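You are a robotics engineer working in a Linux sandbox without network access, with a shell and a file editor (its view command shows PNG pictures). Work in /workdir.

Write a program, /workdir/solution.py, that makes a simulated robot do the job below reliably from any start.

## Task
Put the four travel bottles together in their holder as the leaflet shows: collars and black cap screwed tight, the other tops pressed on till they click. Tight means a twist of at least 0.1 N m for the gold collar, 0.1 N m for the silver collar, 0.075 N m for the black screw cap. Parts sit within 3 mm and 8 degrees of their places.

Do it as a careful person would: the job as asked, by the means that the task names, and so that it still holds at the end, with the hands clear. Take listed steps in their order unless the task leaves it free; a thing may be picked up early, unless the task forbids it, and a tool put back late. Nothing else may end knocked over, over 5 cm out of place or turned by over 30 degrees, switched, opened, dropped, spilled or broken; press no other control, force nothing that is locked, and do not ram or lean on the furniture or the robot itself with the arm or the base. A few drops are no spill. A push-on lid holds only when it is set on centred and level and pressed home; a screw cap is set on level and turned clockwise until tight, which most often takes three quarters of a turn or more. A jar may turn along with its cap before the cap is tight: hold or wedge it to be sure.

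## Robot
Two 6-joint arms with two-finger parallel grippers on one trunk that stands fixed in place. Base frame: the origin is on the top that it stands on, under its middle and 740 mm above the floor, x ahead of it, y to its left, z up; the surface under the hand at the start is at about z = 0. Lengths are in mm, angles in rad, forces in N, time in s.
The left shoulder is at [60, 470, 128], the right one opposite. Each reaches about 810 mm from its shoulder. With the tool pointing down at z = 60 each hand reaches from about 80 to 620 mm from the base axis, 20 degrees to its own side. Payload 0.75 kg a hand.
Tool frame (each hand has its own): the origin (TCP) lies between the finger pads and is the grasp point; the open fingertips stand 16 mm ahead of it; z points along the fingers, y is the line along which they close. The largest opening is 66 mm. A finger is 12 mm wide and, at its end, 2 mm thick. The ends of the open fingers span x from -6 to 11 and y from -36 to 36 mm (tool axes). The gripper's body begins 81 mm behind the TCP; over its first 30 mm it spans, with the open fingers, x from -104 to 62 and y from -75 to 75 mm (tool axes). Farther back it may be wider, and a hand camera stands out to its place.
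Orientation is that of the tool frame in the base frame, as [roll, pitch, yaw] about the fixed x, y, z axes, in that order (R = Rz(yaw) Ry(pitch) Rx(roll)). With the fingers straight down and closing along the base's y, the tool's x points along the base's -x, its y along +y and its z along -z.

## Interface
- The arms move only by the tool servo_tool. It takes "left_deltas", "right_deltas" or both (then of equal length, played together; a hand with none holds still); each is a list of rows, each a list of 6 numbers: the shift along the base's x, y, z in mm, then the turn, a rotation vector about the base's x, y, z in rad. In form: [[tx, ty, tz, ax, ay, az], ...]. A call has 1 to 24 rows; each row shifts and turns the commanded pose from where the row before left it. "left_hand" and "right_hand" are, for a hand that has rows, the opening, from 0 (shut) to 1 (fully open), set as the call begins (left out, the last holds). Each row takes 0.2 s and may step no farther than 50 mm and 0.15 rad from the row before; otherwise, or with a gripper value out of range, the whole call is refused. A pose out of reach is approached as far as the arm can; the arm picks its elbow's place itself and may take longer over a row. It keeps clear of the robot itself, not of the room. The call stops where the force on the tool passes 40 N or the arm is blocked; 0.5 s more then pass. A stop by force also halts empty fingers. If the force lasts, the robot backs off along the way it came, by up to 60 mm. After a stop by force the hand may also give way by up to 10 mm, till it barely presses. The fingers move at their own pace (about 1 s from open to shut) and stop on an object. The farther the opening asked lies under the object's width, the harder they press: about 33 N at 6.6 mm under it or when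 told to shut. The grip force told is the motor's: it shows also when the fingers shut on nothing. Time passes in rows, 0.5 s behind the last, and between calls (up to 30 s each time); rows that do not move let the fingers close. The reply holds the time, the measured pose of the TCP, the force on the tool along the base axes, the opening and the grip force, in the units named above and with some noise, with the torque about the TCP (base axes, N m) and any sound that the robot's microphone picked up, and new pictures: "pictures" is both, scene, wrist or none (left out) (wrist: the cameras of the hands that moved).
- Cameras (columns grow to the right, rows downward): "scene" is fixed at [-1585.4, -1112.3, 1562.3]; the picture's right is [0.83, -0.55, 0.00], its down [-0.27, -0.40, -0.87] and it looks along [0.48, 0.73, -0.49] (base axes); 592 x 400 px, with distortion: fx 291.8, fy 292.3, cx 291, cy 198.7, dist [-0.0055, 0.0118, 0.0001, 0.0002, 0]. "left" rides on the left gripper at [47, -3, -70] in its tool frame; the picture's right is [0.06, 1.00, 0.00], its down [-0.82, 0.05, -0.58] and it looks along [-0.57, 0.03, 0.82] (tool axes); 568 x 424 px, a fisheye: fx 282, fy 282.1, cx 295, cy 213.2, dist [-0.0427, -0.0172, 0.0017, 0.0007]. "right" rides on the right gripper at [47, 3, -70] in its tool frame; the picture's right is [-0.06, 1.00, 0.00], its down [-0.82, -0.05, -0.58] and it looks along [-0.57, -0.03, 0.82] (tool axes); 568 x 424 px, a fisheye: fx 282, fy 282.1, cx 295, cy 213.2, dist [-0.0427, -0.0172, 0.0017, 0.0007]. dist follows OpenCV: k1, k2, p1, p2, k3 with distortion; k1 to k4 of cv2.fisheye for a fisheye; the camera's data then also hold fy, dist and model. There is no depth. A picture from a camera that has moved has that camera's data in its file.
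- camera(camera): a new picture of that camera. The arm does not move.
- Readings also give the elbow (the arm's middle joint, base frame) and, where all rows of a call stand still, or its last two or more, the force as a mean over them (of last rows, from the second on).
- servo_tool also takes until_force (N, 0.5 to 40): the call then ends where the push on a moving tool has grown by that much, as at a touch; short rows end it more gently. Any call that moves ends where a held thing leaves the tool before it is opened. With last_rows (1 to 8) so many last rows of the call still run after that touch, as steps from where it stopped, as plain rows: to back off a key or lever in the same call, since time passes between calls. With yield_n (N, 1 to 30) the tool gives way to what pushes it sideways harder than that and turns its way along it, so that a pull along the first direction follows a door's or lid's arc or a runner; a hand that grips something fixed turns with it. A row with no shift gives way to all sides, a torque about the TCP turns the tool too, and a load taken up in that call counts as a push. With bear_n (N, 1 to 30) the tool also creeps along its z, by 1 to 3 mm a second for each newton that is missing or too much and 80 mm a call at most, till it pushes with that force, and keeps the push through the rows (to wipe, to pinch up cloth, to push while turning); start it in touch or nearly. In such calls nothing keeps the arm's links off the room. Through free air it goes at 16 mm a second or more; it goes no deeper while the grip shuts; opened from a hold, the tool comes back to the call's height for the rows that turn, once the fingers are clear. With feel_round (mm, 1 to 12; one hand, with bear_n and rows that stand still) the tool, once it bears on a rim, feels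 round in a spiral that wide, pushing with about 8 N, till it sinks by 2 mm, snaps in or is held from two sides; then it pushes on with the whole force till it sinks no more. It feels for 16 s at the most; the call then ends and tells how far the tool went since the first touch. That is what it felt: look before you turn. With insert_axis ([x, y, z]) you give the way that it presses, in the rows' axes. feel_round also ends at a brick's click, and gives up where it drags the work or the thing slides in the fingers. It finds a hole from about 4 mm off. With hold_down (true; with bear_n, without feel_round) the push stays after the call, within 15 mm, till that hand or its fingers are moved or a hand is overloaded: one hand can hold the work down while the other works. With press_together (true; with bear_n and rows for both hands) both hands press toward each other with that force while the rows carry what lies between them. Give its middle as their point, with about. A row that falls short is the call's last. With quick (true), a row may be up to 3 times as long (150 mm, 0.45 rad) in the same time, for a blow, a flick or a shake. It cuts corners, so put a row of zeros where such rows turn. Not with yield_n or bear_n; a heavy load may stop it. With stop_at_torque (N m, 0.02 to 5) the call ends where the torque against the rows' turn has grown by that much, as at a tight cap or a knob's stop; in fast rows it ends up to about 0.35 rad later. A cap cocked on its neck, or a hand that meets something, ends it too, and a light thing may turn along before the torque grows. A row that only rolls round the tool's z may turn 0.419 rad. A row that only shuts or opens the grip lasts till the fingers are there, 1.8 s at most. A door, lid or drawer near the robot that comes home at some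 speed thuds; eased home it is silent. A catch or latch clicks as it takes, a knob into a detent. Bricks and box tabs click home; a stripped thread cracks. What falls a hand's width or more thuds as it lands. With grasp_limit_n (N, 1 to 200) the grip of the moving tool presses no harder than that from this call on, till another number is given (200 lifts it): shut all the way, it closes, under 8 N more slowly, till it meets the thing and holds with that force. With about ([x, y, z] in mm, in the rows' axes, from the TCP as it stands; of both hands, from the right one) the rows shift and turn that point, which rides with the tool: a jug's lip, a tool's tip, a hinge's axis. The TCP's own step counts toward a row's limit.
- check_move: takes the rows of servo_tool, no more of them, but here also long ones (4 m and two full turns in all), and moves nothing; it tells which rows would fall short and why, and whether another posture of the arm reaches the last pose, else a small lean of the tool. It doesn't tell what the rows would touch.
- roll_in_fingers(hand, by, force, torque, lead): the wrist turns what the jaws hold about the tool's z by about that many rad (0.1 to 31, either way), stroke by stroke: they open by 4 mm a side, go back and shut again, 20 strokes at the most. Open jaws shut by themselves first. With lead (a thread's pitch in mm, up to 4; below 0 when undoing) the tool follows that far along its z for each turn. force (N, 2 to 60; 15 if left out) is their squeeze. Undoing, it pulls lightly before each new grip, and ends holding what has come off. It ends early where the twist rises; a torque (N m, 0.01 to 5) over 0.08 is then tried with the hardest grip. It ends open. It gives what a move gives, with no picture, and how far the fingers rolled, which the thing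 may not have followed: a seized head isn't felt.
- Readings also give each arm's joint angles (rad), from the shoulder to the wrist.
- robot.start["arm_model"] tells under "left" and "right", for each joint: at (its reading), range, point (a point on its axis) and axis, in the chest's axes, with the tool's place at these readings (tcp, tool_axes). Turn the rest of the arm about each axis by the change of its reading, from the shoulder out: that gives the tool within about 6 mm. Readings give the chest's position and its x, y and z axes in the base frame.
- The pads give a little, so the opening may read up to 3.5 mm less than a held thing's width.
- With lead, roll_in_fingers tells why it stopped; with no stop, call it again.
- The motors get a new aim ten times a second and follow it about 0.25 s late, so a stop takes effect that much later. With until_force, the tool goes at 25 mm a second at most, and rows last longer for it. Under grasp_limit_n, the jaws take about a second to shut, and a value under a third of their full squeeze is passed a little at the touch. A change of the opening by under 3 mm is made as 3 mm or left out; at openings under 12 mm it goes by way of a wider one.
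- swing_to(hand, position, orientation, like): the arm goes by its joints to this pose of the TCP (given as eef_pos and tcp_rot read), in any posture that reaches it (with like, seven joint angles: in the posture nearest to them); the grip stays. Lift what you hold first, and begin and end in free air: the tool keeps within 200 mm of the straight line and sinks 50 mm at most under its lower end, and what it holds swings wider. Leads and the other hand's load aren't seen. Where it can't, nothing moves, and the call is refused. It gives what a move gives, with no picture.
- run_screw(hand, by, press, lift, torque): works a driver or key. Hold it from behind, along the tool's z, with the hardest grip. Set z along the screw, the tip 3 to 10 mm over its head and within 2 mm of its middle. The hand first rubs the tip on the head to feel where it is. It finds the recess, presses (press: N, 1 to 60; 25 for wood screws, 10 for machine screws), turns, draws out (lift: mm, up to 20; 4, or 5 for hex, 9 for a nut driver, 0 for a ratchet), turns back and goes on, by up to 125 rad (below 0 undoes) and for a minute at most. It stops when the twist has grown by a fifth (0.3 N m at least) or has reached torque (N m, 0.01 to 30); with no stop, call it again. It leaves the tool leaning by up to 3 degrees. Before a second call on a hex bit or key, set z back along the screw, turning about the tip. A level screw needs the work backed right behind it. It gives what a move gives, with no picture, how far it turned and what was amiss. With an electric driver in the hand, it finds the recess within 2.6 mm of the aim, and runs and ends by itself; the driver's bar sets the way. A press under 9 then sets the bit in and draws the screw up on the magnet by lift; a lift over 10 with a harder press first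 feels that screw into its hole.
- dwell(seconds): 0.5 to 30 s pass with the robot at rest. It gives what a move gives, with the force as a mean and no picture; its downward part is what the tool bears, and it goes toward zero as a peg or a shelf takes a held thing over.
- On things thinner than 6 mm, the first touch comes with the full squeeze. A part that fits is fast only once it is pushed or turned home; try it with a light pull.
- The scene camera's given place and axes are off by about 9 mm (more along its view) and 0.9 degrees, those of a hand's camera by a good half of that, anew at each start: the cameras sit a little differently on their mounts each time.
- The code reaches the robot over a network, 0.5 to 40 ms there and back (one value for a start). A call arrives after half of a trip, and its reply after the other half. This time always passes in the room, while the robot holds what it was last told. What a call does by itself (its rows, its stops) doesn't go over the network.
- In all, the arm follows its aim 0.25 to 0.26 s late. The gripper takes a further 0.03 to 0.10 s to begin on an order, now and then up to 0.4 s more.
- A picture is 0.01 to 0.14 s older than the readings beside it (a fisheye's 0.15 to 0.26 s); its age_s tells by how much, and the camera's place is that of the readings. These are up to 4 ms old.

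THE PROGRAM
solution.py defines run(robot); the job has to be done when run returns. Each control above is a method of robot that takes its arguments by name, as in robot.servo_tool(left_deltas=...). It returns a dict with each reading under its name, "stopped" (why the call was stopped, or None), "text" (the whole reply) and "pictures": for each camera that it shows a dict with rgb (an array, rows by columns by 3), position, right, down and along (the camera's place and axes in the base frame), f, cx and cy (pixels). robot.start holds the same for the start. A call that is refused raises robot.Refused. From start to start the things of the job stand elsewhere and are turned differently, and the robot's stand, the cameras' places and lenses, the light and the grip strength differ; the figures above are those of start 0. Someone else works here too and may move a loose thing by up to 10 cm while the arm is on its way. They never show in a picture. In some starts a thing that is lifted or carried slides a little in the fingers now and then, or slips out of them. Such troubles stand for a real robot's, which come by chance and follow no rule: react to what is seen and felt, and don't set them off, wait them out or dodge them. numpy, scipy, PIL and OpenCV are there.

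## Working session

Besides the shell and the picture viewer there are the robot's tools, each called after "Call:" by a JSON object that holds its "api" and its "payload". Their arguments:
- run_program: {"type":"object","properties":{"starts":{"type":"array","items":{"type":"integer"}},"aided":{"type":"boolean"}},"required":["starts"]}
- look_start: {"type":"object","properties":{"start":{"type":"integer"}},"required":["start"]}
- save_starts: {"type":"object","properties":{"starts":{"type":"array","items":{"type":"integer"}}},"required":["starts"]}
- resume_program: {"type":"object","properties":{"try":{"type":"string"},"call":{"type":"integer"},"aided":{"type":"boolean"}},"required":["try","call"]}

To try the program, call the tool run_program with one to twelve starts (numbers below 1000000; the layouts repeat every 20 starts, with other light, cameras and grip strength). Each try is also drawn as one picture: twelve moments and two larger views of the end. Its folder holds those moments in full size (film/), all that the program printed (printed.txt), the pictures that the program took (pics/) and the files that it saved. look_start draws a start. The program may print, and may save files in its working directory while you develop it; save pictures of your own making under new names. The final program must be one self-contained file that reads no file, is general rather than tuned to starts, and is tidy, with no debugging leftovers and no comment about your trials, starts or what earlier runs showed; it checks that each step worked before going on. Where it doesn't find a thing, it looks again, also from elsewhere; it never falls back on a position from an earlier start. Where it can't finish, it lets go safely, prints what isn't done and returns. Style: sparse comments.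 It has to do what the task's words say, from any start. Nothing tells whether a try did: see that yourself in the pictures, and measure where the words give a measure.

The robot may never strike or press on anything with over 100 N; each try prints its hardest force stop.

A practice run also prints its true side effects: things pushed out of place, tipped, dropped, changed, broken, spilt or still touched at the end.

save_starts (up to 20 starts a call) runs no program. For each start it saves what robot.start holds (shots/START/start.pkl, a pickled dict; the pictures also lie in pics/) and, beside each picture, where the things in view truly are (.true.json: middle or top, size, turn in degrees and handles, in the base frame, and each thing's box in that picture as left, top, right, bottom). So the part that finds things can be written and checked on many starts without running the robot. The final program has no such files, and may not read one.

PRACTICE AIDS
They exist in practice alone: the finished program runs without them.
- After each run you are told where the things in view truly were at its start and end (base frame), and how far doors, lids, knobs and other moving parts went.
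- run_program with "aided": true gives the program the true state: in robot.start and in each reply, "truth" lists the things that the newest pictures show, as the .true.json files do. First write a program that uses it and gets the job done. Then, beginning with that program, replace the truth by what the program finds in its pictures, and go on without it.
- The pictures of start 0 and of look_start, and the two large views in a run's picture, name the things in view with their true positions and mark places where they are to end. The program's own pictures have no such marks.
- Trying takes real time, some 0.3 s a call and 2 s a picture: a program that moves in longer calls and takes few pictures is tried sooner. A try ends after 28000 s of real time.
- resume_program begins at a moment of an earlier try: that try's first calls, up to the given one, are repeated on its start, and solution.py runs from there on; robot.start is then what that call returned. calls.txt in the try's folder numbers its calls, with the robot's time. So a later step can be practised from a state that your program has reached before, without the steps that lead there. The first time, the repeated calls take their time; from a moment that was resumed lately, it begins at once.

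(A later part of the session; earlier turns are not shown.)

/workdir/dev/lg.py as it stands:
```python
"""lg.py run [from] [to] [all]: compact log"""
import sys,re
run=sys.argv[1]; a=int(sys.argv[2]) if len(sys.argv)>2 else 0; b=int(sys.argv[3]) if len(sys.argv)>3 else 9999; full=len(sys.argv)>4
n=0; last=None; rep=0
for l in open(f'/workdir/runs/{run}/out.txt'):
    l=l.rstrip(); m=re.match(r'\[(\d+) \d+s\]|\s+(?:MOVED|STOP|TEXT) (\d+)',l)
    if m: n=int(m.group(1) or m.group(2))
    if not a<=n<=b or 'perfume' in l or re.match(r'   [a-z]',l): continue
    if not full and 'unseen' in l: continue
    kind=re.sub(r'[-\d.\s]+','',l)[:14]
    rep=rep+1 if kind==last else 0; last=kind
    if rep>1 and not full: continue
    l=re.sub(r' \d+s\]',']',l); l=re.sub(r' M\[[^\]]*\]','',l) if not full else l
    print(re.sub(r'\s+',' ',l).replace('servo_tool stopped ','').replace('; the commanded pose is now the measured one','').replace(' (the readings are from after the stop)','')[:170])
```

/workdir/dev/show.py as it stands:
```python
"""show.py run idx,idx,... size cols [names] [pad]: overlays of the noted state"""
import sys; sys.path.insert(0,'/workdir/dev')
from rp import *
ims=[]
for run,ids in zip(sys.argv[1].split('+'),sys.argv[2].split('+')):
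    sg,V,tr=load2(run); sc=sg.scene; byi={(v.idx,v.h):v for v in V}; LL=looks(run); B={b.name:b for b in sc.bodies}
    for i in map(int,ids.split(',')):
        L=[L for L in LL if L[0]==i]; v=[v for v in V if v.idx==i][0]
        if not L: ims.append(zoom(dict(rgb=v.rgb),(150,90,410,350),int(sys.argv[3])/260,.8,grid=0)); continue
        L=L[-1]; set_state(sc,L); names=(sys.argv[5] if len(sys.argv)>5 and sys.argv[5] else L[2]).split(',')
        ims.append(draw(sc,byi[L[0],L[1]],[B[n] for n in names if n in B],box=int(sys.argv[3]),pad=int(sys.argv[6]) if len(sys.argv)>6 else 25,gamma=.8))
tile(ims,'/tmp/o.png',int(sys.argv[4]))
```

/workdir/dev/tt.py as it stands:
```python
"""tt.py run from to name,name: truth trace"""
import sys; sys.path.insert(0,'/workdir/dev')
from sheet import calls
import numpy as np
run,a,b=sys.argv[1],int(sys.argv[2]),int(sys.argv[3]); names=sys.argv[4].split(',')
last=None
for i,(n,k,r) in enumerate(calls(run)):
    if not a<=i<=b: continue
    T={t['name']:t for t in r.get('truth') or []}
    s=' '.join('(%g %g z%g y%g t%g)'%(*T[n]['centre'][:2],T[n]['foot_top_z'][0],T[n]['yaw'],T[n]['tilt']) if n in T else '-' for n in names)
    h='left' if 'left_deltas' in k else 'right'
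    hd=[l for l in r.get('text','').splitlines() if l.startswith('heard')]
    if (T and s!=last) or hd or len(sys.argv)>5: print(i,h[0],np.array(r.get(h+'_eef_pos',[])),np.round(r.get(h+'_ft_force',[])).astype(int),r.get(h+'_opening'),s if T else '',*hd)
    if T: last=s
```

Call:
{"api": "run_program", "payload": {"starts": [2,3,4,5,6,7,12,28], "aided": true}}

```text
start 2: the program ran to its end; ended at 925 s after 554 calls; force stops 0; side effects: none; picture: runs/016_start2/film.png
truly, at the start (base frame, mm): spray bottle middle [124.0, 193.0, 37.0], turned 160.0 degrees; dropper bottle middle [123.0, -6.0, 34.0], turned 22.0 degrees; roller bottle middle [375.0, 295.0, 37.0], turned 6.0 degrees; dabber bottle middle [279.0, 296.0, 27.0], turned 120.0 degrees; spray pump middle [300.0, -203.0, 51.0], turned -90.0 degrees; pipette middle [300.0, -248.0, 49.0], turned -90.0 degrees; gold collar middle [227.0, -419.0, 7.0], turned 127.0 degrees; spray head middle [265.0, -333.0, 7.0], turned -33.0 degrees; blue cap middle [176.0, -305.0, 17.0], turned -57.0 degrees; silver collar middle [373.0, 25.0, 7.0], turned 80.0 degrees; red bulb middle [368.0, 104.0, 9.0], turned -15.0 degrees; roller ball middle [173.0, -77.0, 7.0], turned -85.0 degrees; black screw cap middle [403.0, -162.0, 11.0], turned -134.0 degrees; glass stopper middle [300.0, -338.0, 64.0], turned -90.0 degrees; bottle leaflet middle [540.0, 95.0, 133.0], turned -93.0 degrees; perfume box middle [620.0, -390.0, 63.0], turned -89.0 degrees
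truly, at the end (base frame, mm): spray bottle middle [240.0, 110.0, 45.0], turned 180.0 degrees; dropper bottle middle [240.0, 45.0, 42.0], turned 0.0 degrees; dabber bottle middle [240.0, -71.0, 35.0], turned 90.0 degrees; blue cap middle [240.0, 110.0, 98.0], turned 171.0 degrees; silver collar middle [240.0, 45.0, 74.0], turned -103.0 degrees; glass stopper middle [240.0, -71.0, 56.0], turned -60.0 degrees; perfume box middle [620.0, -468.0, 63.0], turned -92.0 degrees; perfume box middle [620.0, -546.0, 55.0], turned -88.0 degrees; perfume box middle [620.0, -390.0, 63.0], turned -89.0 degrees

start 3: the program ran to its end; ended at 918 s after 568 calls; force stops 0; side effects: none; picture: runs/016_start3/film.png
truly, at the start (base frame, mm): spray bottle middle [343.0, 204.0, 37.0], turned 26.0 degrees; dropper bottle middle [235.0, -44.0, 34.0], turned -22.0 degrees; roller bottle middle [508.0, 406.0, 37.0], turned 130.0 degrees; dabber bottle middle [97.0, 148.0, 27.0], turned 44.0 degrees; spray pump middle [350.0, -153.0, 51.0], turned -90.0 degrees; pipette middle [350.0, -198.0, 49.0], turned -90.0 degrees; gold collar middle [448.0, -223.0, 7.0], turned 179.0 degrees; spray head middle [439.0, -22.0, 7.0], turned 18.0 degrees; blue cap middle [240.0, -188.0, 17.0], turned 11.0 degrees; silver collar middle [378.0, 37.0, 7.0], turned 57.0 degrees; red bulb middle [442.0, 397.0, 9.0], turned -149.0 degrees; roller ball middle [414.0, -235.0, 7.0], turned 40.0 degrees; black screw cap middle [382.0, 104.0, 11.0], turned 154.0 degrees; glass stopper middle [350.0, -288.0, 64.0], turned -90.0 degrees; bottle leaflet middle [587.0, 50.0, 133.0], turned -95.0 degrees
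truly, at the end (base frame, mm): spray bottle middle [290.0, 160.0, 45.0], turned 0.0 degrees; dropper bottle middle [290.0, 94.0, 42.0], turned 0.0 degrees; roller bottle middle [290.0, 37.0, 45.0], turned 90.0 degrees; dabber bottle middle [290.0, -20.0, 35.0], turned 90.0 degrees; blue cap middle [290.0, 160.0, 98.0], turned -145.0 degrees; silver collar middle [290.0, 94.0, 74.0], turned -140.0 degrees; black screw cap middle [290.0, 37.0, 87.0], turned -170.0 degrees; glass stopper middle [290.0, -20.0, 56.0], turned -61.0 degrees

start 4: the program ran to its end; ended at 853 s after 528 calls; force stops 0; side effects: none; picture: runs/016_start4/film.png
truly, at the start (base frame, mm): spray bottle middle [427.0, 373.0, 37.0], turned 100.0 degrees; dropper bottle middle [392.0, 34.0, 34.0], turned 173.0 degrees; roller bottle middle [237.0, 369.0, 37.0], turned -156.0 degrees; dabber bottle middle [244.0, 248.0, 27.0], turned 168.0 degrees; spray pump middle [350.0, -153.0, 51.0], turned -90.0 degrees; pipette middle [350.0, -198.0, 49.0], turned -90.0 degrees; gold collar middle [169.0, 28.0, 7.0], turned 47.0 degrees; blue cap middle [450.0, -90.0, 17.0], turned -35.0 degrees; silver collar middle [340.0, -42.0, 7.0], turned 28.0 degrees; red bulb middle [409.0, 452.0, 9.0], turned -78.0 degrees; roller ball middle [217.0, -39.0, 7.0], turned 52.0 degrees; black screw cap middle [276.0, -333.0, 11.0], turned -73.0 degrees; glass stopper middle [350.0, -288.0, 64.0], turned -90.0 degrees; bottle leaflet middle [599.0, 70.0, 133.0], turned -90.0 degrees
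truly, at the end (base frame, mm): spray bottle middle [290.0, 160.0, 45.0], turned 90.0 degrees; dropper bottle middle [290.0, 94.0, 42.0], turned 179.0 degrees; roller bottle middle [290.0, 37.0, 45.0], turned 179.0 degrees; dabber bottle middle [290.0, -20.0, 35.0], turned 180.0 degrees; blue cap middle [290.0, 160.0, 98.0], turned 30.0 degrees; silver collar middle [290.0, 94.0, 74.0], turned 81.0 degrees; red bulb middle [290.0, 95.0, 98.0], turned 21.0 degrees; black screw cap middle [290.0, 37.0, 87.0], turned 169.0 degrees; glass stopper middle [290.0, -20.0, 56.0], turned -61.0 degrees

start 5: the program ran to its end; ended at 1003 s after 620 calls; force stops 1, the hardest at 49 N; side effects: none; picture: runs/016_start5/film.png
truly, at the start (base frame, mm): spray bottle middle [395.0, 60.0, 37.0], turned -126.0 degrees; dropper bottle middle [187.0, 201.0, 34.0], turned 22.0 degrees; roller bottle middle [149.0, 330.0, 37.0], turned 144.0 degrees; dabber bottle middle [193.0, 26.0, 27.0], turned -110.0 degrees; spray pump middle [350.0, -253.0, 51.0], turned -90.0 degrees; pipette middle [350.0, -298.0, 49.0], turned -90.0 degrees; gold collar middle [170.0, -27.0, 7.0], turned 89.0 degrees; spray head middle [177.0, -143.0, 7.0], turned -149.0 degrees; blue cap middle [369.0, -156.0, 17.0], turned 167.0 degrees; silver collar middle [306.0, 243.0, 7.0], turned -10.0 degrees; red bulb middle [247.0, 181.0, 9.0], turned -49.0 degrees; roller ball middle [247.0, -352.0, 7.0], turned -45.0 degrees; black screw cap middle [496.0, -345.0, 11.0], turned -32.0 degrees; glass stopper middle [350.0, -388.0, 64.0], turned -90.0 degrees; bottle leaflet middle [573.0, -69.0, 133.0], turned -87.0 degrees
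truly, at the end (base frame, mm): spray bottle middle [290.0, 60.0, 45.0], turned 180.0 degrees; dropper bottle middle [290.0, -5.0, 42.0], turned 0.0 degrees; roller bottle middle [290.0, -63.0, 45.0], turned 179.0 degrees; dabber bottle middle [289.0, -121.0, 35.0], turned -90.0 degrees; gold collar middle [290.0, 60.0, 80.0], turned -76.0 degrees; blue cap middle [290.0, 60.0, 98.0], turned 135.0 degrees; silver collar middle [290.0, -5.0, 74.0], turned 118.0 degrees; red bulb middle [290.0, -5.0, 98.0], turned -7.0 degrees; black screw cap middle [290.0, -63.0, 87.0], turned 152.0 degrees; glass stopper middle [289.0, -121.0, 56.0], turned -61.0 degrees

start 6: the program ran to its end; ended at 1010 s after 639 calls; force stops 0; side effects: none; picture: runs/016_start6/film.png
truly, at the start (base frame, mm): spray bottle middle [265.0, 157.0, 37.0], turned -113.0 degrees; dropper bottle middle [86.0, 183.0, 34.0], turned 123.0 degrees; roller bottle middle [304.0, -22.0, 37.0], turned 84.0 degrees; dabber bottle middle [301.0, 44.0, 27.0], turned -1.0 degrees; spray pump middle [300.0, -303.0, 51.0], turned -90.0 degrees; pipette middle [300.0, -348.0, 49.0], turned -90.0 degrees; gold collar middle [344.0, -226.0, 7.0], turned -143.0 degrees; spray head middle [292.0, -94.0, 7.0], turned -52.0 degrees; blue cap middle [167.0, -215.0, 17.0], turned 140.0 degrees; silver collar middle [311.0, 229.0, 7.0], turned 138.0 degrees; red bulb middle [355.0, -67.0, 9.0], turned -129.0 degrees; roller ball middle [174.0, -274.0, 7.0], turned 47.0 degrees; black screw cap middle [157.0, -10.0, 11.0], turned -95.0 degrees; glass stopper middle [300.0, -438.0, 64.0], turned -90.0 degrees; bottle leaflet middle [518.0, 14.0, 133.0], turned -86.0 degrees
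truly, at the end (base frame, mm): spray bottle middle [240.0, 10.0, 45.0], turned -90.0 degrees; dropper bottle middle [240.0, -55.0, 42.0], turned 180.0 degrees; roller bottle middle [240.0, -114.0, 45.0], turned 90.0 degrees; dabber bottle middle [240.0, -171.0, 35.0], turned 0.0 degrees; blue cap middle [240.0, 10.0, 98.0], turned 0.0 degrees; silver collar middle [240.0, -55.0, 74.0], turned -94.0 degrees; red bulb middle [241.0, -55.0, 98.0], turned 54.0 degrees; black screw cap middle [240.0, -114.0, 87.0], turned 152.0 degrees; glass stopper middle [240.0, -171.0, 56.0], turned -45.0 degrees; perfume box middle [620.0, -490.0, 63.0], turned -89.0 degrees; perfume box middle [620.0, -568.0, 63.0], turned -92.0 degrees

start 7: the program ran to its end; ended at 1255 s after 762 calls; force stops 0; side effects: none; picture: runs/016_start7/film.png
truly, at the start (base frame, mm): spray bottle middle [295.0, 356.0, 37.0], turned 131.0 degrees; dropper bottle middle [353.0, 4.0, 34.0], turned -24.0 degrees; roller bottle middle [179.0, 307.0, 37.0], turned -55.0 degrees; dabber bottle middle [239.0, -101.0, 27.0], turned 12.0 degrees; spray pump middle [350.0, -253.0, 51.0], turned -90.0 degrees; pipette middle [350.0, -298.0, 49.0], turned -90.0 degrees; gold collar middle [225.0, -354.0, 7.0], turned 102.0 degrees; spray head middle [392.0, -303.0, 7.0], turned -63.0 degrees; blue cap middle [387.0, -195.0, 17.0], turned 100.0 degrees; silver collar middle [178.0, -95.0, 7.0], turned 170.0 degrees; red bulb middle [239.0, 102.0, 9.0], turned 158.0 degrees; roller ball middle [406.0, -94.0, 7.0], turned -123.0 degrees; black screw cap middle [239.0, -43.0, 11.0], turned 84.0 degrees; glass stopper middle [350.0, -388.0, 64.0], turned -90.0 degrees; bottle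 leaflet middle [575.0, 5.0, 133.0], turned -83.0 degrees
truly, at the end (base frame, mm): spray bottle middle [291.0, 60.0, 45.0], turned 90.0 degrees; dropper bottle middle [290.0, -5.0, 42.0], turned 0.0 degrees; roller bottle middle [290.0, -63.0, 45.0], turned -90.0 degrees; dabber bottle middle [290.0, -120.0, 35.0], turned 0.0 degrees; gold collar middle [291.0, 60.0, 80.0], turned -80.0 degrees; blue cap middle [291.0, 60.0, 98.0], turned 72.0 degrees; silver collar middle [290.0, -5.0, 74.0], turned 5.0 degrees; red bulb middle [290.0, -6.0, 98.0], turned -75.0 degrees; black screw cap middle [290.0, -63.0, 87.0], turned 173.0 degrees; glass stopper middle [290.0, -120.0, 56.0], turned -45.0 degrees

start 12: the program ran to its end; ended at 912 s after 590 calls; force stops 0; side effects: none; picture: runs/016_start12/film.png
truly, at the start (base frame, mm): spray bottle middle [211.0, 337.0, 37.0], turned 132.0 degrees; dropper bottle middle [372.0, 242.0, 34.0], turned 95.0 degrees; roller bottle middle [324.0, 101.0, 37.0], turned -160.0 degrees; dabber bottle middle [342.0, -55.0, 27.0], turned 150.0 degrees; spray pump middle [300.0, -303.0, 51.0], turned -90.0 degrees; pipette middle [300.0, -348.0, 49.0], turned -90.0 degrees; gold collar middle [374.0, -253.0, 7.0], turned 103.0 degrees; spray head middle [389.0, -4.0, 7.0], turned 115.0 degrees; blue cap middle [226.0, -489.0, 17.0], turned -172.0 degrees; silver collar middle [337.0, 36.0, 7.0], turned 142.0 degrees; red bulb middle [156.0, -59.0, 9.0], turned 63.0 degrees; roller ball middle [287.0, -112.0, 7.0], turned 44.0 degrees; black screw cap middle [248.0, -270.0, 11.0], turned -142.0 degrees; glass stopper middle [300.0, -438.0, 64.0], turned -90.0 degrees; bottle leaflet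 middle [549.0, -80.0, 133.0], turned -90.0 degrees; perfume box middle [620.0, -490.0, 63.0], turned -89.0 degrees
truly, at the end (base frame, mm): spray bottle middle [240.0, 10.0, 45.0], turned 89.0 degrees; dropper bottle middle [240.0, -55.0, 42.0], turned 89.0 degrees; roller bottle middle [240.0, -113.0, 45.0], turned 179.0 degrees; dabber bottle middle [239.0, -171.0, 35.0], turned 180.0 degrees; spray pump middle [240.0, 10.0, 63.0], turned -63.0 degrees; gold collar middle [240.0, 10.0, 80.0], turned -54.0 degrees; spray head middle [240.0, 10.0, 106.0], turned 132.0 degrees; blue cap middle [240.0, 10.0, 98.0], turned -25.0 degrees; silver collar middle [240.0, -55.0, 74.0], turned -18.0 degrees; red bulb middle [240.0, -55.0, 98.0], turned -9.0 degrees; roller ball middle [240.0, -113.0, 86.0], turned 41.0 degrees; black screw cap middle [240.0, -113.0, 87.0], turned 151.0 degrees; glass stopper middle [239.0, -171.0, 56.0], turned -46.0 degrees; perfume box middle [620.0, -490.0, 63.0], turned -89.0 degrees; perfume box middle [620.0, -568.0, 63.0], turned -92.0 degrees

start 28: the program ran to its end; ended at 971 s after 579 calls; force stops 0; side effects: none; picture: runs/016_start28/film.png
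truly, at the start (base frame, mm): spray bottle middle [199.0, 188.0, 37.0], turned -68.0 degrees; dropper bottle middle [181.0, 358.0, 34.0], turned -105.0 degrees; roller bottle middle [237.0, 64.0, 37.0], turned -87.0 degrees; dabber bottle middle [376.0, 214.0, 27.0], turned 151.0 degrees; spray pump middle [350.0, -253.0, 51.0], turned -90.0 degrees; pipette middle [350.0, -298.0, 49.0], turned -90.0 degrees; gold collar middle [355.0, 44.0, 7.0], turned 55.0 degrees; spray head middle [220.0, -126.0, 7.0], turned -124.0 degrees; blue cap middle [259.0, -253.0, 17.0], turned 12.0 degrees; silver collar middle [421.0, 311.0, 7.0], turned 65.0 degrees; red bulb middle [317.0, 166.0, 9.0], turned 34.0 degrees; roller ball middle [222.0, -102.0, 7.0], turned 180.0 degrees; black screw cap middle [183.0, -405.0, 11.0], turned 60.0 degrees; glass stopper middle [350.0, -388.0, 64.0], turned -90.0 degrees; bottle leaflet middle [523.0, -36.0, 133.0], turned -91.0 degrees
truly, at the end (base frame, mm): spray bottle middle [290.0, 60.0, 45.0], turned -90.0 degrees; dropper bottle middle [290.0, -6.0, 42.0], turned -90.0 degrees; roller bottle middle [290.0, -63.0, 45.0], turned -91.0 degrees; dabber bottle middle [290.0, -120.0, 35.0], turned 180.0 degrees; gold collar middle [290.0, 60.0, 80.0], turned -142.0 degrees; blue cap middle [290.0, 60.0, 98.0], turned -180.0 degrees; silver collar middle [290.0, -6.0, 74.0], turned -151.0 degrees; red bulb middle [290.0, -5.0, 98.0], turned 8.0 degrees; black screw cap middle [290.0, -63.0, 87.0], turned 149.0 degrees; glass stopper middle [290.0, -120.0, 56.0], turned -46.0 degrees
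```

```bash
cd /workdir && for s in 2 3 4 5 6 7 12 28; do echo == $s; grep -E "TROUBLE|FAILED|ALL DONE|STOP|MOVED|straighten|click|found|press False|stroke True|cpu" runs/016_start$s/out.txt | grep -v perfume | sed -E 's/ [0-9]+s\]/]/; s/ M\[[^]]*\]//; s/ +/ /g' | cut -c1-125; done
```

```text
== 2
[120] press False F[0 0 6] op 12.1 33N
[123] roller ball click [234 -14 z75 tilt0] (240 -13 z75 yaw155 tilt0)
 MOVED 148 gold collar [227.0, -419.0, 7.0] [236.0, -495.0, 7.0] 127.0 123.0 0
[149] TROUBLE Lost('not where it was') F[ 1 -1 4] op 45.5 0N
[151] found gold collar 0.87 [227 -497 z-0 tilt0] (236 -495 z0 yaw123 tilt0)
[236] stroke True 54 10.4rad med 0.15 max 0.26 [0.15 0.26 0.17 0.49 0.47] F[ 4 -6 4] op 25.4 33N
[324] stroke True 54 10.2rad med 0.14 max 0.27 [0.26 0.27 0.1 0.38 0.38] F[ 1 -3 0] op 22.6 33N
[430] stroke True 51 9.9rad med 0.13 max 0.27 [0.14 0.18 0.27 0.25 0.25] F[ 4 -6 3] op 20.3 33N
[449] press False F[ -4 -10 -2] op 13.1 33N
[452] spray head click [234 109 z105 tilt0] (240 110 z104 yaw27 tilt2)
[491] press False F[0 0 4] op 16.3 33N
[494] red bulb click [233 43 z82 tilt1] (241 45 z83 yaw31 tilt0)
[509] TROUBLE Trouble('no clear way') F[ 0 0 -6] op 32.8 33N
[540] press False F[ 1 11 4] op 31.9 33N
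[543] blue cap click [234 109 z77 tilt0] (240 110 z77 yaw171 tilt0)
[553] ALL DONE
cpu 39.395162606
== 3
[134] press False F[5 5 6] op 12.2 31N
[137] roller ball click [286 38 z75 tilt0] (290 37 z75 yaw-115 tilt0)
[270] stroke True 51 9.9rad med 0.13 max 0.19 [0.11 0.14 0.17 0.44 0.43] F[-2 4 -2] op 25.4 31N
[355] stroke True 51 10.1rad med 0.12 max 0.17 [0.08 0.11 0.13 0.32 0.39] F[ 6 -9 1] op 22.4 31N
[470] stroke True 55 9.9rad med 0.13 max 0.25 [0.19 0.24 0.25 0.23 0.25] F[ 6 -11 3] op 20.8 31N
[487] press False F[ 1 -2 8] op 13.2 31N
[490] spray head click [286 161 z104 tilt0] (290 160 z104 yaw17 tilt1)
[525] press False F[ 2 -2 4] op 16.8 31N
[528] red bulb click [287 95 z82 tilt0] (290 94 z83 yaw17 tilt0)
[554] press False F[1 6 5] op 32.7 31N
[557] blue cap click [288 162 z75 tilt1] (290 161 z77 yaw-145 tilt0)
[567] ALL DONE
cpu 34.148387224
== 4
[135] press False F[1 2 5] op 12.0 33N
[138] roller ball click [290 40 z75 tilt0] (289 37 z75 yaw-1 tilt0)
[253] stroke True 56 10.5rad med 0.16 max 0.35 [0.19 0.35 0.16 0.33 0.38] F[ 2 -1 0] op 25.4 34N
[354] stroke True 54 10.4rad med 0.14 max 0.25 [0.2 0.25 0.19 0.44 0.48] F[-2 4 0] op 22.7 33N
[443] stroke True 50 9.9rad med 0.15 max 0.21 [0.14 0.09 0.21 0.31 0.33] F[0 2 0] op 20.4 33N
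[464] press False F[2 4 6] op 13.2 33N
[467] spray head click [290 165 z105 tilt0] (290 161 z104 yaw136 tilt2)
[488] press False F[ 3 -3 4] op 16.7 33N
[491] red bulb click [290 99 z83 tilt0] (290 95 z82 yaw20 tilt0)
[517] press False F[0 0 6] op 32.8 33N
[520] blue cap click [289 163 z76 tilt0] (290 160 z77 yaw30 tilt0)
[527] ALL DONE
cpu 28.469159726
== 5
 MOVED 112 roller ball [247.0, -352.0, 7.0] [243.0, -356.0, 7.0] -45.0 -135.0 90
 STOP 112 servo_tool stopped in row 1 (right hand): the force on the tool passed its limit at 49 N (the readings are from aft
[114] TROUBLE Trouble('missed') F[ 0 -1 -6] op 26.2 0N
[176] TROUBLE Trouble('will not go in') F[ 3 -2 -5] op 12.0 32N
[215] press False F[ 4 -4 5] op 12.0 33N
[218] roller ball click [294 -61 z75 tilt0] (290 -63 z75 yaw92 tilt0)
[331] stroke True 51 10.1rad med 0.13 max 0.17 [0.15 0.12 0.14 0.33 0.31] F[0 2 0] op 25.5 33N
[421] stroke True 52 10.1rad med 0.13 max 0.28 [0.13 0.14 0.28 0.41 0.48] F[ 2 -6 1] op 22.4 33N
[513] stroke True 51 9.9rad med 0.14 max 0.26 [0.12 0.17 0.26 0.27 0.29] F[-3 -5 0] op 20.3 33N
[530] press False F[5 9 3] op 13.1 33N
[533] spray head click [294 61 z105 tilt0] (290 60 z104 yaw90 tilt2)
 MOVED 555 red bulb [247.0, 181.0, 9.0] [242.0, 176.0, 9.0] -49.0 -138.0 88
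[561] press False F[ 4 -4 5] op 16.5 33N
[564] red bulb click [294 -3 z82 tilt0] (290 -5 z82 yaw-7 tilt0)
[605] press False F[-1 2 5] op 31.7 33N
[608] blue cap click [294 62 z77 tilt0] (290 60 z77 yaw136 tilt0)
[619] ALL DONE
cpu 35.993132470999996
== 6
[164] press False F[-1 4 6] op 11.8 34N
[167] roller ball click [239 -115 z75 tilt0] (239 -113 z75 yaw32 tilt0)
 MOVED 195 gold collar [344.0, -226.0, 7.0] [395.0, -265.0, 7.0] -143.0 -148.0 0
[195] TROUBLE Lost('not where it was') F[0 1 4] op 45.1 0N
[197] found gold collar 0.85 [394 -267 z-0 tilt0] (395 -265 z0 yaw-148 tilt0)
[282] stroke True 52 10.1rad med 0.14 max 0.21 [0.18 0.15 0.13 0.32 0.4 ] F[ 3 10 3] op 26.3 33N
[367] stroke True 51 10.1rad med 0.14 max 0.19 [0.12 0.11 0.15 0.37 0.38] F[ 2 -5 1] op 22.2 33N
[470] stroke True 55 10.0rad med 0.13 max 0.30 [0.26 0.21 0.3 0.24 0.24] F[-1 -2 0] op 20.7 33N
[490] press False F[-1 -3 3] op 13.3 33N
[493] spray head click [241 9 z106 tilt0] (240 10 z106 yaw-173 tilt2)
[518] press False F[-1 2 4] op 16.6 33N
[521] red bulb click [241 -56 z82 tilt0] (241 -55 z82 yaw53 tilt0)
[597] TROUBLE Trouble('will not go in') F[ 0 1 -5] op 32.9 32N
[627] press False F[1 1 4] op 31.8 33N
[630] blue cap click [241 9 z77 tilt0] (240 10 z77 yaw-1 tilt0)
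[638] ALL DONE
cpu 36.954211627
== 7
[140] press False F[ 3 -3 4] op 12.1 28N
[143] roller ball click [292 -62 z75 tilt0] (290 -63 z75 yaw91 tilt0)
 MOVED 169 gold collar [225.0, -354.0, 7.0] [241.0, -407.0, 7.0] 102.0 104.0 0
[169] TROUBLE Lost('not where it was') F[0 2 4] op 45.3 0N
[171] found gold collar 0.87 [244 -406 z-0 tilt0] (241 -407 z0 yaw104 tilt0)
[253] stroke True 52 10.1rad med 0.11 max 0.19 [0.12 0.16 0.09 0.28 0.44] F[ 1 -2 0] op 25.5 28N
[340] stroke True 52 10.3rad med 0.11 max 0.16 [0.1 0.11 0.12 0.33 0.3 ] F[ 2 -7 0] op 22.6 28N
[446] stroke True 52 9.8rad med 0.15 max 0.25 [0.23 0.23 0.25 0.26 0.3 ] F[-1 0 0] op 20.8 28N
[463] press False F[ 6 12 7] op 13.1 28N
[466] spray head click [293 60 z105 tilt0] (290 59 z104 yaw-123 tilt2)
[527] TROUBLE Trouble('will not go in') F[ 2 -1 -5] op 14.2 29N
[583] TROUBLE Trouble('will not go in') F[ 0 1 -5] op 14.2 28N
[640] TROUBLE Trouble('will not go in') F[-1 2 -4] op 14.2 28N
[682] press False F[0 2 6] op 14.2 28N
[686] TROUBLE Lost('not where it was') F[ 1 -2 4] op 66.0 0N
[688] found red bulb 0.86 [203 0 z9 tilt90] (201 0 z-3 yaw-36 tilt88)
[704] press False F[ 2 -2 3] op 16.2 28N
[707] red bulb click [293 -4 z82 tilt0] (290 -6 z83 yaw-76 tilt0)
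[750] press False F[ 3 -2 5] op 32.1 28N
[753] blue cap click [292 61 z77 tilt0] (290 60 z77 yaw72 tilt0)
[761] ALL DONE
cpu 53.860229922
== 12
[131] press False F[-1 2 3] op 12.2 30N
[134] roller ball click [239 -113 z75 tilt0] (240 -114 z75 yaw44 tilt0)
[247] stroke True 52 10.1rad med 0.14 max 0.23 [0.16 0.12 0.23 0.33 0.38] F[2 7 1] op 25.7 30N
[348] stroke True 51 10.1rad med 0.13 max 0.18 [0.12 0.16 0.14 0.32 0.41] F[-1 0 0] op 22.7 30N
[456] stroke True 56 9.9rad med 0.11 max 0.23 [0.19 0.2 0.23 0.22 0.27] F[ 0 1 -2] op 20.8 30N
[511] press False F[1 0 4] op 16.5 30N
[514] red bulb click [238 -53 z83 tilt0] (240 -55 z82 yaw-9 tilt0)
[574] press False F[1 1 3] op 32.4 30N
[577] blue cap click [238 11 z77 tilt0] (240 10 z77 yaw-25 tilt0)
[589] ALL DONE
cpu 31.394804889
== 28
[112] TROUBLE Lost('not where it was') F[ 0 -10 -1] op 21.8 0N
[115] found roller ball 0.76 [221 -100 z7 tilt90] (222 -102 z0 yaw180 tilt90)
[117] TROUBLE Lost('not where it was') F[ -1 -10 -2] op 21.8 0N
[120] found roller ball 0.73 [221 -100 z7 tilt90] (222 -102 z0 yaw180 tilt90)
[122] TROUBLE Lost('not where it was') F[ -1 -10 -2] op 22.2 0N
[125] found roller ball 0.73 [221 -100 z7 tilt90] (222 -102 z0 yaw180 tilt90)
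[127] TROUBLE Lost('not where it was') F[ 0 -10 -2] op 21.8 0N
[130] found roller ball 0.75 [221 -100 z7 tilt90] (222 -102 z0 yaw180 tilt90)
[132] TROUBLE Lost('not where it was') F[ 0 -8 -1] op 21.4 0N
[135] found roller ball 0.80 [221 -100 z7 tilt90] (222 -102 z0 yaw180 tilt90)
[137] TROUBLE Lost('not where it was') F[-1 -7 0] op 21.4 0N
[140] found roller ball 0.78 [221 -100 z7 tilt90] (222 -102 z0 yaw180 tilt90)
[151] press False F[2 2 7] op 12.1 30N
[154] roller ball click [288 -61 z75 tilt0] (290 -63 z75 yaw-23 tilt0)
[264] stroke True 53 10.2rad med 0.13 max 0.25 [0.13 0.18 0.25 0.4 0.41] F[ 1 -3 2] op 25.4 30N
[361] stroke True 53 10.3rad med 0.12 max 0.32 [0.12 0.32 0.17 0.33 0.36] F[-5 10 0] op 22.6 30N
[453] stroke True 55 10.2rad med 0.16 max 0.27 [0.25 0.25 0.23 0.47 0.45] F[-1 -2 0] op 20.7 30N
[467] press False F[ 0 -1 2] op 12.9 30N
[470] spray head click [289 62 z105 tilt0] (290 60 z104 yaw13 tilt3)
[517] press False F[ 1 -1 3] op 16.4 30N
[520] red bulb click [288 -3 z82 tilt0] (289 -5 z82 yaw8 tilt0)
[566] press False F[-1 -4 4] op 32.8 30N
[569] blue cap click [291 62 z74 tilt1] (290 60 z77 yaw180 tilt0)
[578] ALL DONE
cpu 36.288147383
```

View /workdir/runs/016_start12/film.png

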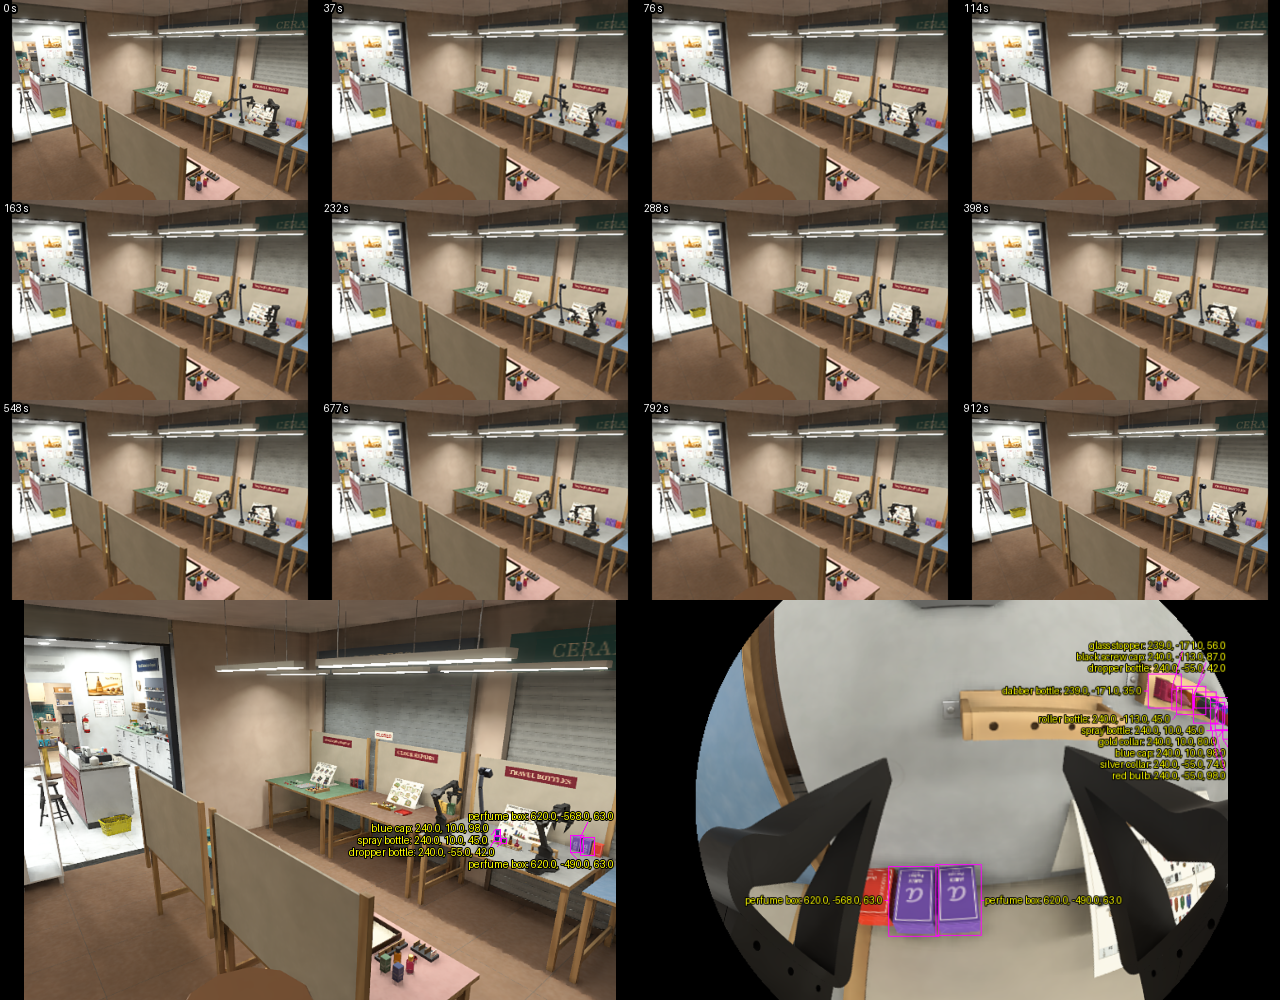

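```bash
cd /workdir && echo == 5; python dev/lg.py 016_start5 100 220 all | grep -v peck | awk 'NR<=14 || /take|set down|TROUBLE/' | cut -c1-140; python dev/tt.py 016_start5 108 122 'roller ball' all | cut -c1-120; echo == 7; python dev/lg.py 016_start7 470 690 all | grep -v peck | awk 'NR<=10 || /take|set down|TROUBLE/' | cut -c1-140; python dev/tt.py 016_start7 474 486 'red bulb' all | cut -c1-120
```

```text
== 5
[102] left [-0.2 0. -0.2] (289 -6 z18 yaw-60 tilt0) (290 -6 z8 yaw0 tilt0)
[102] roller ball take right 60 [253 -352 z7 tilt90] (247 -352 z0 yaw-45 tilt90)
 MOVED 112 roller ball [247.0, -352.0, 7.0] [243.0, -356.0, 7.0] -45.0 -135.0 90
 STOP 112 in row 1 (right hand): the force on the tool passed its limit at 49 N
[114] TROUBLE Trouble('missed') F[ 0 -1 -6] M[ 0.03 -0.21 -0.02] op 26.2 0N
[115] roller ball take right 90 [253 -350 z7 tilt90] (243 -356 z-3 yaw-135 tilt90)
[127] set down [134 66 z7 tilt90] (131 65 z-3 yaw-46 tilt90)
[127] roller ball take left 52 [134 66 z7 tilt90] (131 65 z-3 yaw-46 tilt90)
[130] unseen ['roller bottle'] ['(290 -63 z8 yaw-180 tilt0)']
[176] TROUBLE Trouble('will not go in') F[ 3 -2 -5] M[-0.14 -0.05 0.05] op 12.0 32N
[184] set down [226 288 z7 tilt90] (224 286 z-3 yaw-137 tilt90)
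[184] roller ball take left 52 [226 288 z7 tilt90] (224 286 z-3 yaw-137 tilt90)
[215] press False F[ 4 -4 5] M[ 0.18 0.08 -0.04] op 12.0 33N
[218] left [0.1 0.1 0.8] (290 -63 z75 yaw92 tilt0) (290 -63 z8 yaw180 tilt0)
108 r [ 247.9 -359.4   20.1] [-5 -7 27] 26.4 (247 -352 z0 y-45 t90)
109 r [ 248.2 -359.4   19.9] [-11 -11  22] 26.6 (247 -352 z0 y-45 t90)
110 r [ 248.  -359.3   20.1] [-5 -9 29] 26.8 (247 -352 z0 y-45 t90)
111 r [ 248.1 -359.4   19.9] [ -6 -13  26] 26.6 (247 -352 z0 y-45 t90)
112 r [ 245.5 -361.9   18.7] [ 1  1 -1] 17.3 (243 -356 z-3 y-135 t90)
113 r [ 246.9 -360.6   20.1] [1 3 2] 25.5 (243 -356 z-3 y-135 t90)
114 r [ 245.9 -362.2   59.3] [ 0 -1 -6] 26.2 (243 -356 z-3 y-135 t90)
115 r [ 246.9 -362.7   60.4] [-2 -1 -6] 34.4 (243 -356 z-3 y-135 t90)
116 r [ 249.2 -357.5   47.5] [ 2 -1  4] 31.4 (243 -356 z-3 y-135 t90)
117 r [ 246.3 -365.1   33.9] [0 2 4] 31.4 (243 -356 z-3 y-135 t90)
118 r [ 245.7 -365.3   17.4] [3 0 4] 31.4 (243 -356 z-3 y-135 t90)
119 r [ 245.  -365.    16.5] [2 3 1] 12.0 (242 -357 z-3 y-136 t90)
120 r [ 245.4 -364.6   49.1] [ 0  0 -4] 12.0 (242 -357 z30 y-136 t90)
121 r [138.1  58.   38.3] [2 3 3] 12.0 (128 65 z20 y-46 t90)
122 r [142.4  57.   22.8] [0 1 4] 12.0 (133 64 z4 y-46 t89)
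== 7
 TEXT 473 heard: snap
[473] press True F[ 0 2 15] M[-0.13 -0.05 -0.05] op 6.6 0N
[475] unseen ['spray pump'] ['(290 60 z20 yaw-67 tilt0)']
[475] left FAST [ 0.1 0.1 -0. ] (290 60 z99 yaw-123 tilt1) (291 60 z8 yaw90 tilt0)
[475] red bulb take left -60 [239 105 z9 tilt90] (239 102 z-1 yaw158 tilt88)
[476] unseen ['dropper bottle', 'silver collar', 'pipette'] ['(290 -5 z8 yaw0 tilt0)', '(290 -5 z67 yaw4 tilt0)', '(289 -6 z18 yaw-66 tilt0)
[477] unseen ['dropper bottle', 'silver collar', 'pipette'] ['(290 -5 z8 yaw0 tilt0)', '(290 -5 z67 yaw4 tilt0)', '(289 -6 z18 yaw-66 tilt0)
[487] unseen ['pipette', 'red bulb'] ['(289 -6 z18 yaw-66 tilt0)', '(290 -4 z108 yaw46 tilt178)']
[487] in hand off [ 1.1 -0. -0.5] 0deg [293 -3 z113 tilt0] (290 -4 z108 yaw46 tilt178)
[488] unseen ['dropper bottle', 'pipette'] ['(290 -5 z8 yaw0 tilt0)', '(289 -6 z18 yaw-66 tilt0)']
[527] TROUBLE Trouble('will not go in') F[ 2 -1 -5] M[ 0.03 -0.18 0.01] op 14.2 29N
[535] set down [405 -54 z9 tilt90] (402 -60 z-3 yaw7 tilt88)
[535] red bulb take left -60 [405 -54 z9 tilt90] (402 -60 z-3 yaw7 tilt88)
[583] TROUBLE Trouble('will not go in') F[ 0 1 -5] M[-0.18 -0.04 0.09] op 14.2 28N
[591] set down [404 -53 z9 tilt90] (401 -59 z-3 yaw6 tilt88)
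[591] red bulb take left -60 [404 -53 z9 tilt90] (401 -59 z-3 yaw6 tilt88)
[640] TROUBLE Trouble('will not go in') F[-1 2 -4] M[-0.03 -0.19 0.06] op 14.2 28N
[648] set down [405 -54 z9 tilt90] (403 -60 z-3 yaw7 tilt88)
[648] red bulb take left -60 [405 -54 z9 tilt90] (403 -60 z-3 yaw7 tilt88)
[686] TROUBLE Lost('not where it was') F[ 1 -2 4] M[0.09 0.12 0.12] op 66.0 0N
[688] red bulb take left 60 [203 0 z9 tilt90] (201 0 z-3 yaw-36 tilt88)
474 l [294.5  59.3 126.7] [ 3 -4  1] 6.6 (239 102 z-1 y158 t88)
475 l [294.7  59.2 161.4] [ 0  0 -5] 6.5 (239 102 z-1 y158 t88)
476 l [236.  107.3  47. ] [ 2 -2  4] 35.5 (239 102 z-1 y158 t88)
477 l [235.4 107.2  36.3] [ 1 -2  4] 35.5 (239 102 z-1 y158 t88)
478 l [235.3 107.6  17.3] [-1 -4  9] 36.0 (239 102 z-1 y158 t88)
479 l [233.7 106.5  18.9] [ 2 -9 -4] 35.5 (239 102 z-1 y158 t88)
480 l [233.6 106.6  17.4] [-3  8  6] 35.4 (239 102 z-1 y158 t88)
481 l [233.6 106.6  17.4] [-2  8  5] 35.4 (239 102 z-1 y158 t88)
482 l [233.6 106.6  17.4] [-2  8  4] 35.4 (239 102 z-1 y158 t88)
483 l [233.7 106.6  17.4] [-3  6  6] 35.5 (239 102 z-1 y158 t88)
484 l [235.6 109.   17.5] [-3 11  3] 14.3 (240 104 z-3 y75 t88)
485 l [235.9 109.6  47.6] [ 1  2 -7] 14.2 (241 105 z27 y75 t88)
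486 l [298.4   2.6 132.1] [ 1 -2  4] 14.2 (290 -4 z110 y46 t178)
```

```bash
cd /workdir && python dev/tt.py 016_start5 102 107 'roller ball' all | cut -c1-120; python dev/tt.py 016_start5 127 142 'roller ball' all | cut -c1-120;  rm -f /tmp/o.png; python dev/show.py 016_start5+016_start7+016_start28 103,104,105,133+476,477,486,487+111,112,116,117 300 4 'roller ball,red bulb' 30
```

```text
102 r [294.6 -13.4 125.9] [ 1  0 -5] 25.8 (247 -352 z0 y-45 t90)
103 r [ 247.9 -361.7   57.8] [1 1 5] 25.8 (247 -352 z0 y-45 t90)
104 r [ 246.8 -359.6   33.7] [2 0 3] 25.8 (247 -352 z0 y-45 t90)
105 r [ 247.9 -359.3   19.9] [-1 -2 14] 26.2 (247 -352 z0 y-45 t90)
106 r [ 248.  -359.3   19.9] [-1 -5 19] 26.4 (247 -352 z0 y-45 t90)
107 r [ 247.8 -359.4   20. ] [-1 -8 21] 26.2 (247 -352 z0 y-45 t90)
127 r [140.1  58.6  54.1] [ 0  3 -4] 31.9 (131 65 z-3 y-46 t90)
128 r [ 248.8 -480.3  261.7] [5 2 4] 65.9 (131 65 z-3 y-46 t90)
129 l [139.2  74.1  45.6] [ 1 -1  2] 31.7 (131 65 z-3 y-46 t90)
130 l [137.5  73.5  31.8] [3 0 5] 31.7 (131 65 z-3 y-46 t90)
131 l [136.5  73.9  15.4] [ 1 -2  4] 31.7 (131 65 z-3 y-46 t90)
132 l [136.8  74.1  14.9] [ 1 -2 -1] 31.7 (131 65 z-3 y-46 t90)
133 l [136.2  73.9  14.2] [ 1 -5 -1] 12.0 (131 64 z-3 y-47 t90)
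134 l [136.3  72.3  44.2] [-1 -1 -6] 12.0 (130 63 z28 y-47 t90)
135 l [249.3 -35.  174.8] [-9 11 -2] 12.0 (241 -41 z155 y121 t41)
136 l [297.3 -57.2 121.1] [-2  2  2] 12.0 (291 -64 z104 y91 t1)
137 l [298.1 -56.1 105.6] [ 1 -1  4] 12.0 (292 -63 z89 y91 t1)
138 l [297.6 -55.9 104.3] [  9 -11  -1] 12.0 (292 -63 z87 y91 t1)
139 l [297.9 -55.1 101. ] [ 12 -12  -3] 12.0 (292 -62 z84 y91 t1)
140 l [297.6 -54.9  96.6] [-1  0  3] 12.0 (292 -62 z80 y91 t1)
141 l [297.5 -55.3 101.9] [ 1 -1 -6] 12.0 (292 -62 z85 y91 t1)
142 l [297.8 -55.2  96.3] [ 4 -6  2] 12.0 (292 -63 z79 y91 t1)Traceback (most recent call last):
  File "/workdir/dev/show.py", line 8, in <module>
    L=[L for L in LL if L[0]==i]; v=[v for v in V if v.idx==i][0]
                                    ~~~~~~~~~~~~~~~~~~~~~~~~~~^^^
IndexError: list index out of range
```

View /tmp/o.png

```text
The path /tmp/o.png does not exist. Please provide a valid path.
```

```bash
cd /workdir && rm -f /tmp/o.png; python dev/show.py 016_start5+016_start7+016_start28 103,104,136,137+476,477,486,487+111,112,116,117 300 4 'roller ball,red bulb' 30 2>&1 | tail -2; python dev/tt.py 016_start28 106 118 'roller ball' all | cut -c1-100; python dev/lg.py 016_start28 106 118 all
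```

```text
                                    ~~~~~~~~~~~~~~~~~~~~~~~~~~^^^
IndexError: list index out of range
106 r [290.6  -1.9 154.7] [-2 -3  1] 7.0 (222 -102 z0 y180 t90)
107 r [290.8  -1.2 144.1] [2 4 5] 7.0 (222 -102 z0 y180 t90)
108 r [291.   -1.4  92.4] [1 3 4] 7.0 (222 -102 z0 y180 t90)
109 r [291.1  -1.4  92.4] [0 2 0] 7.0 (222 -102 z0 y180 t90)
110 r [291.4  -1.4  92.4] [ 2  1 -1] 26.1 (222 -102 z0 y180 t90)
111 r [290.9  -1.9 126. ] [-1  0 -5] 26.1 (222 -102 z0 y180 t90)
112 r [214.7 -91.5 146.1] [  0 -10  -1] 21.8 (222 -102 z0 y180 t90)
113 r [213.9 -91.2 146.6] [  0 -11  -1] 30.0 (222 -102 z0 y180 t90)
114 r [ 182.9 -114.7  152.3] [ 4 10  1] 65.9 (222 -102 z0 y180 t90)
115 r [ 181.7 -114.9  153.4] [ 3 11  1] 65.9 (222 -102 z0 y180 t90)
116 r [215.9 -91.8 146.9] [ 0 -9  0] 21.8 (222 -102 z0 y180 t90)
117 r [215.7 -90.6 147.3] [ -1 -10  -2] 21.8 (222 -102 z0 y180 t90)
118 r [216.  -90.5 147.6] [ 0 -8 -2] 29.6 (222 -102 z0 y180 t90)
[111] left [0.1 0. 0.6] (290 -5 z18 yaw-61 tilt0) (290 -5 z8 yaw-90 tilt0)
[111] roller ball take right 60 [220 -101 z7 tilt90] (222 -102 z0 yaw180 tilt90)
[112] unseen ['roller ball'] ['(222 -102 z0 yaw180 tilt90)']
[112] TROUBLE Lost('not where it was') F[ 0 -10 -1] M[ 0.02 0.07 -0.19] op 21.8 0N
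[115] found roller ball 0.76 [221 -100 z7 tilt90] (222 -102 z0 yaw180 tilt90)
[115] roller ball take right 60 [221 -100 z7 tilt90] (222 -102 z0 yaw180 tilt90)
[117] unseen ['roller ball'] ['(222 -102 z0 yaw180 tilt90)']
[117] TROUBLE Lost('not where it was') F[ -1 -10 -2] M[ 0.12 0.1 -0.12] op 21.8 0N
```

```bash
cd /workdir && rm -f /tmp/o.png; python dev/show.py 016_start5+016_start7+016_start28 103,104,136,137+476,477,486,487+112,115 300 5 'roller ball,red bulb' 30 2>&1 | tail -2
```

```text
                                    ~~~~~~~~~~~~~~~~~~~~~~~~~~^^^
IndexError: list index out of range
```

View /tmp/o.png

```text
The path /tmp/o.png does not exist. Please provide a valid path.
```

```bash
cd /workdir && sed -i 's/v=\[v for v in V if v.idx==i\]\[0\]/v=[v for v in V if v.idx>=i][0]; i=v.idx; L=[L for L in LL if L[0]==i]/' dev/show.py && rm -f /tmp/o.png; python dev/show.py 016_start5+016_start7+016_start28 103,104,136,137+476,477,486,487+112,115 300 5 'roller ball,red bulb' 30 2>&1 | tail -2
```

```text
(no output)
```

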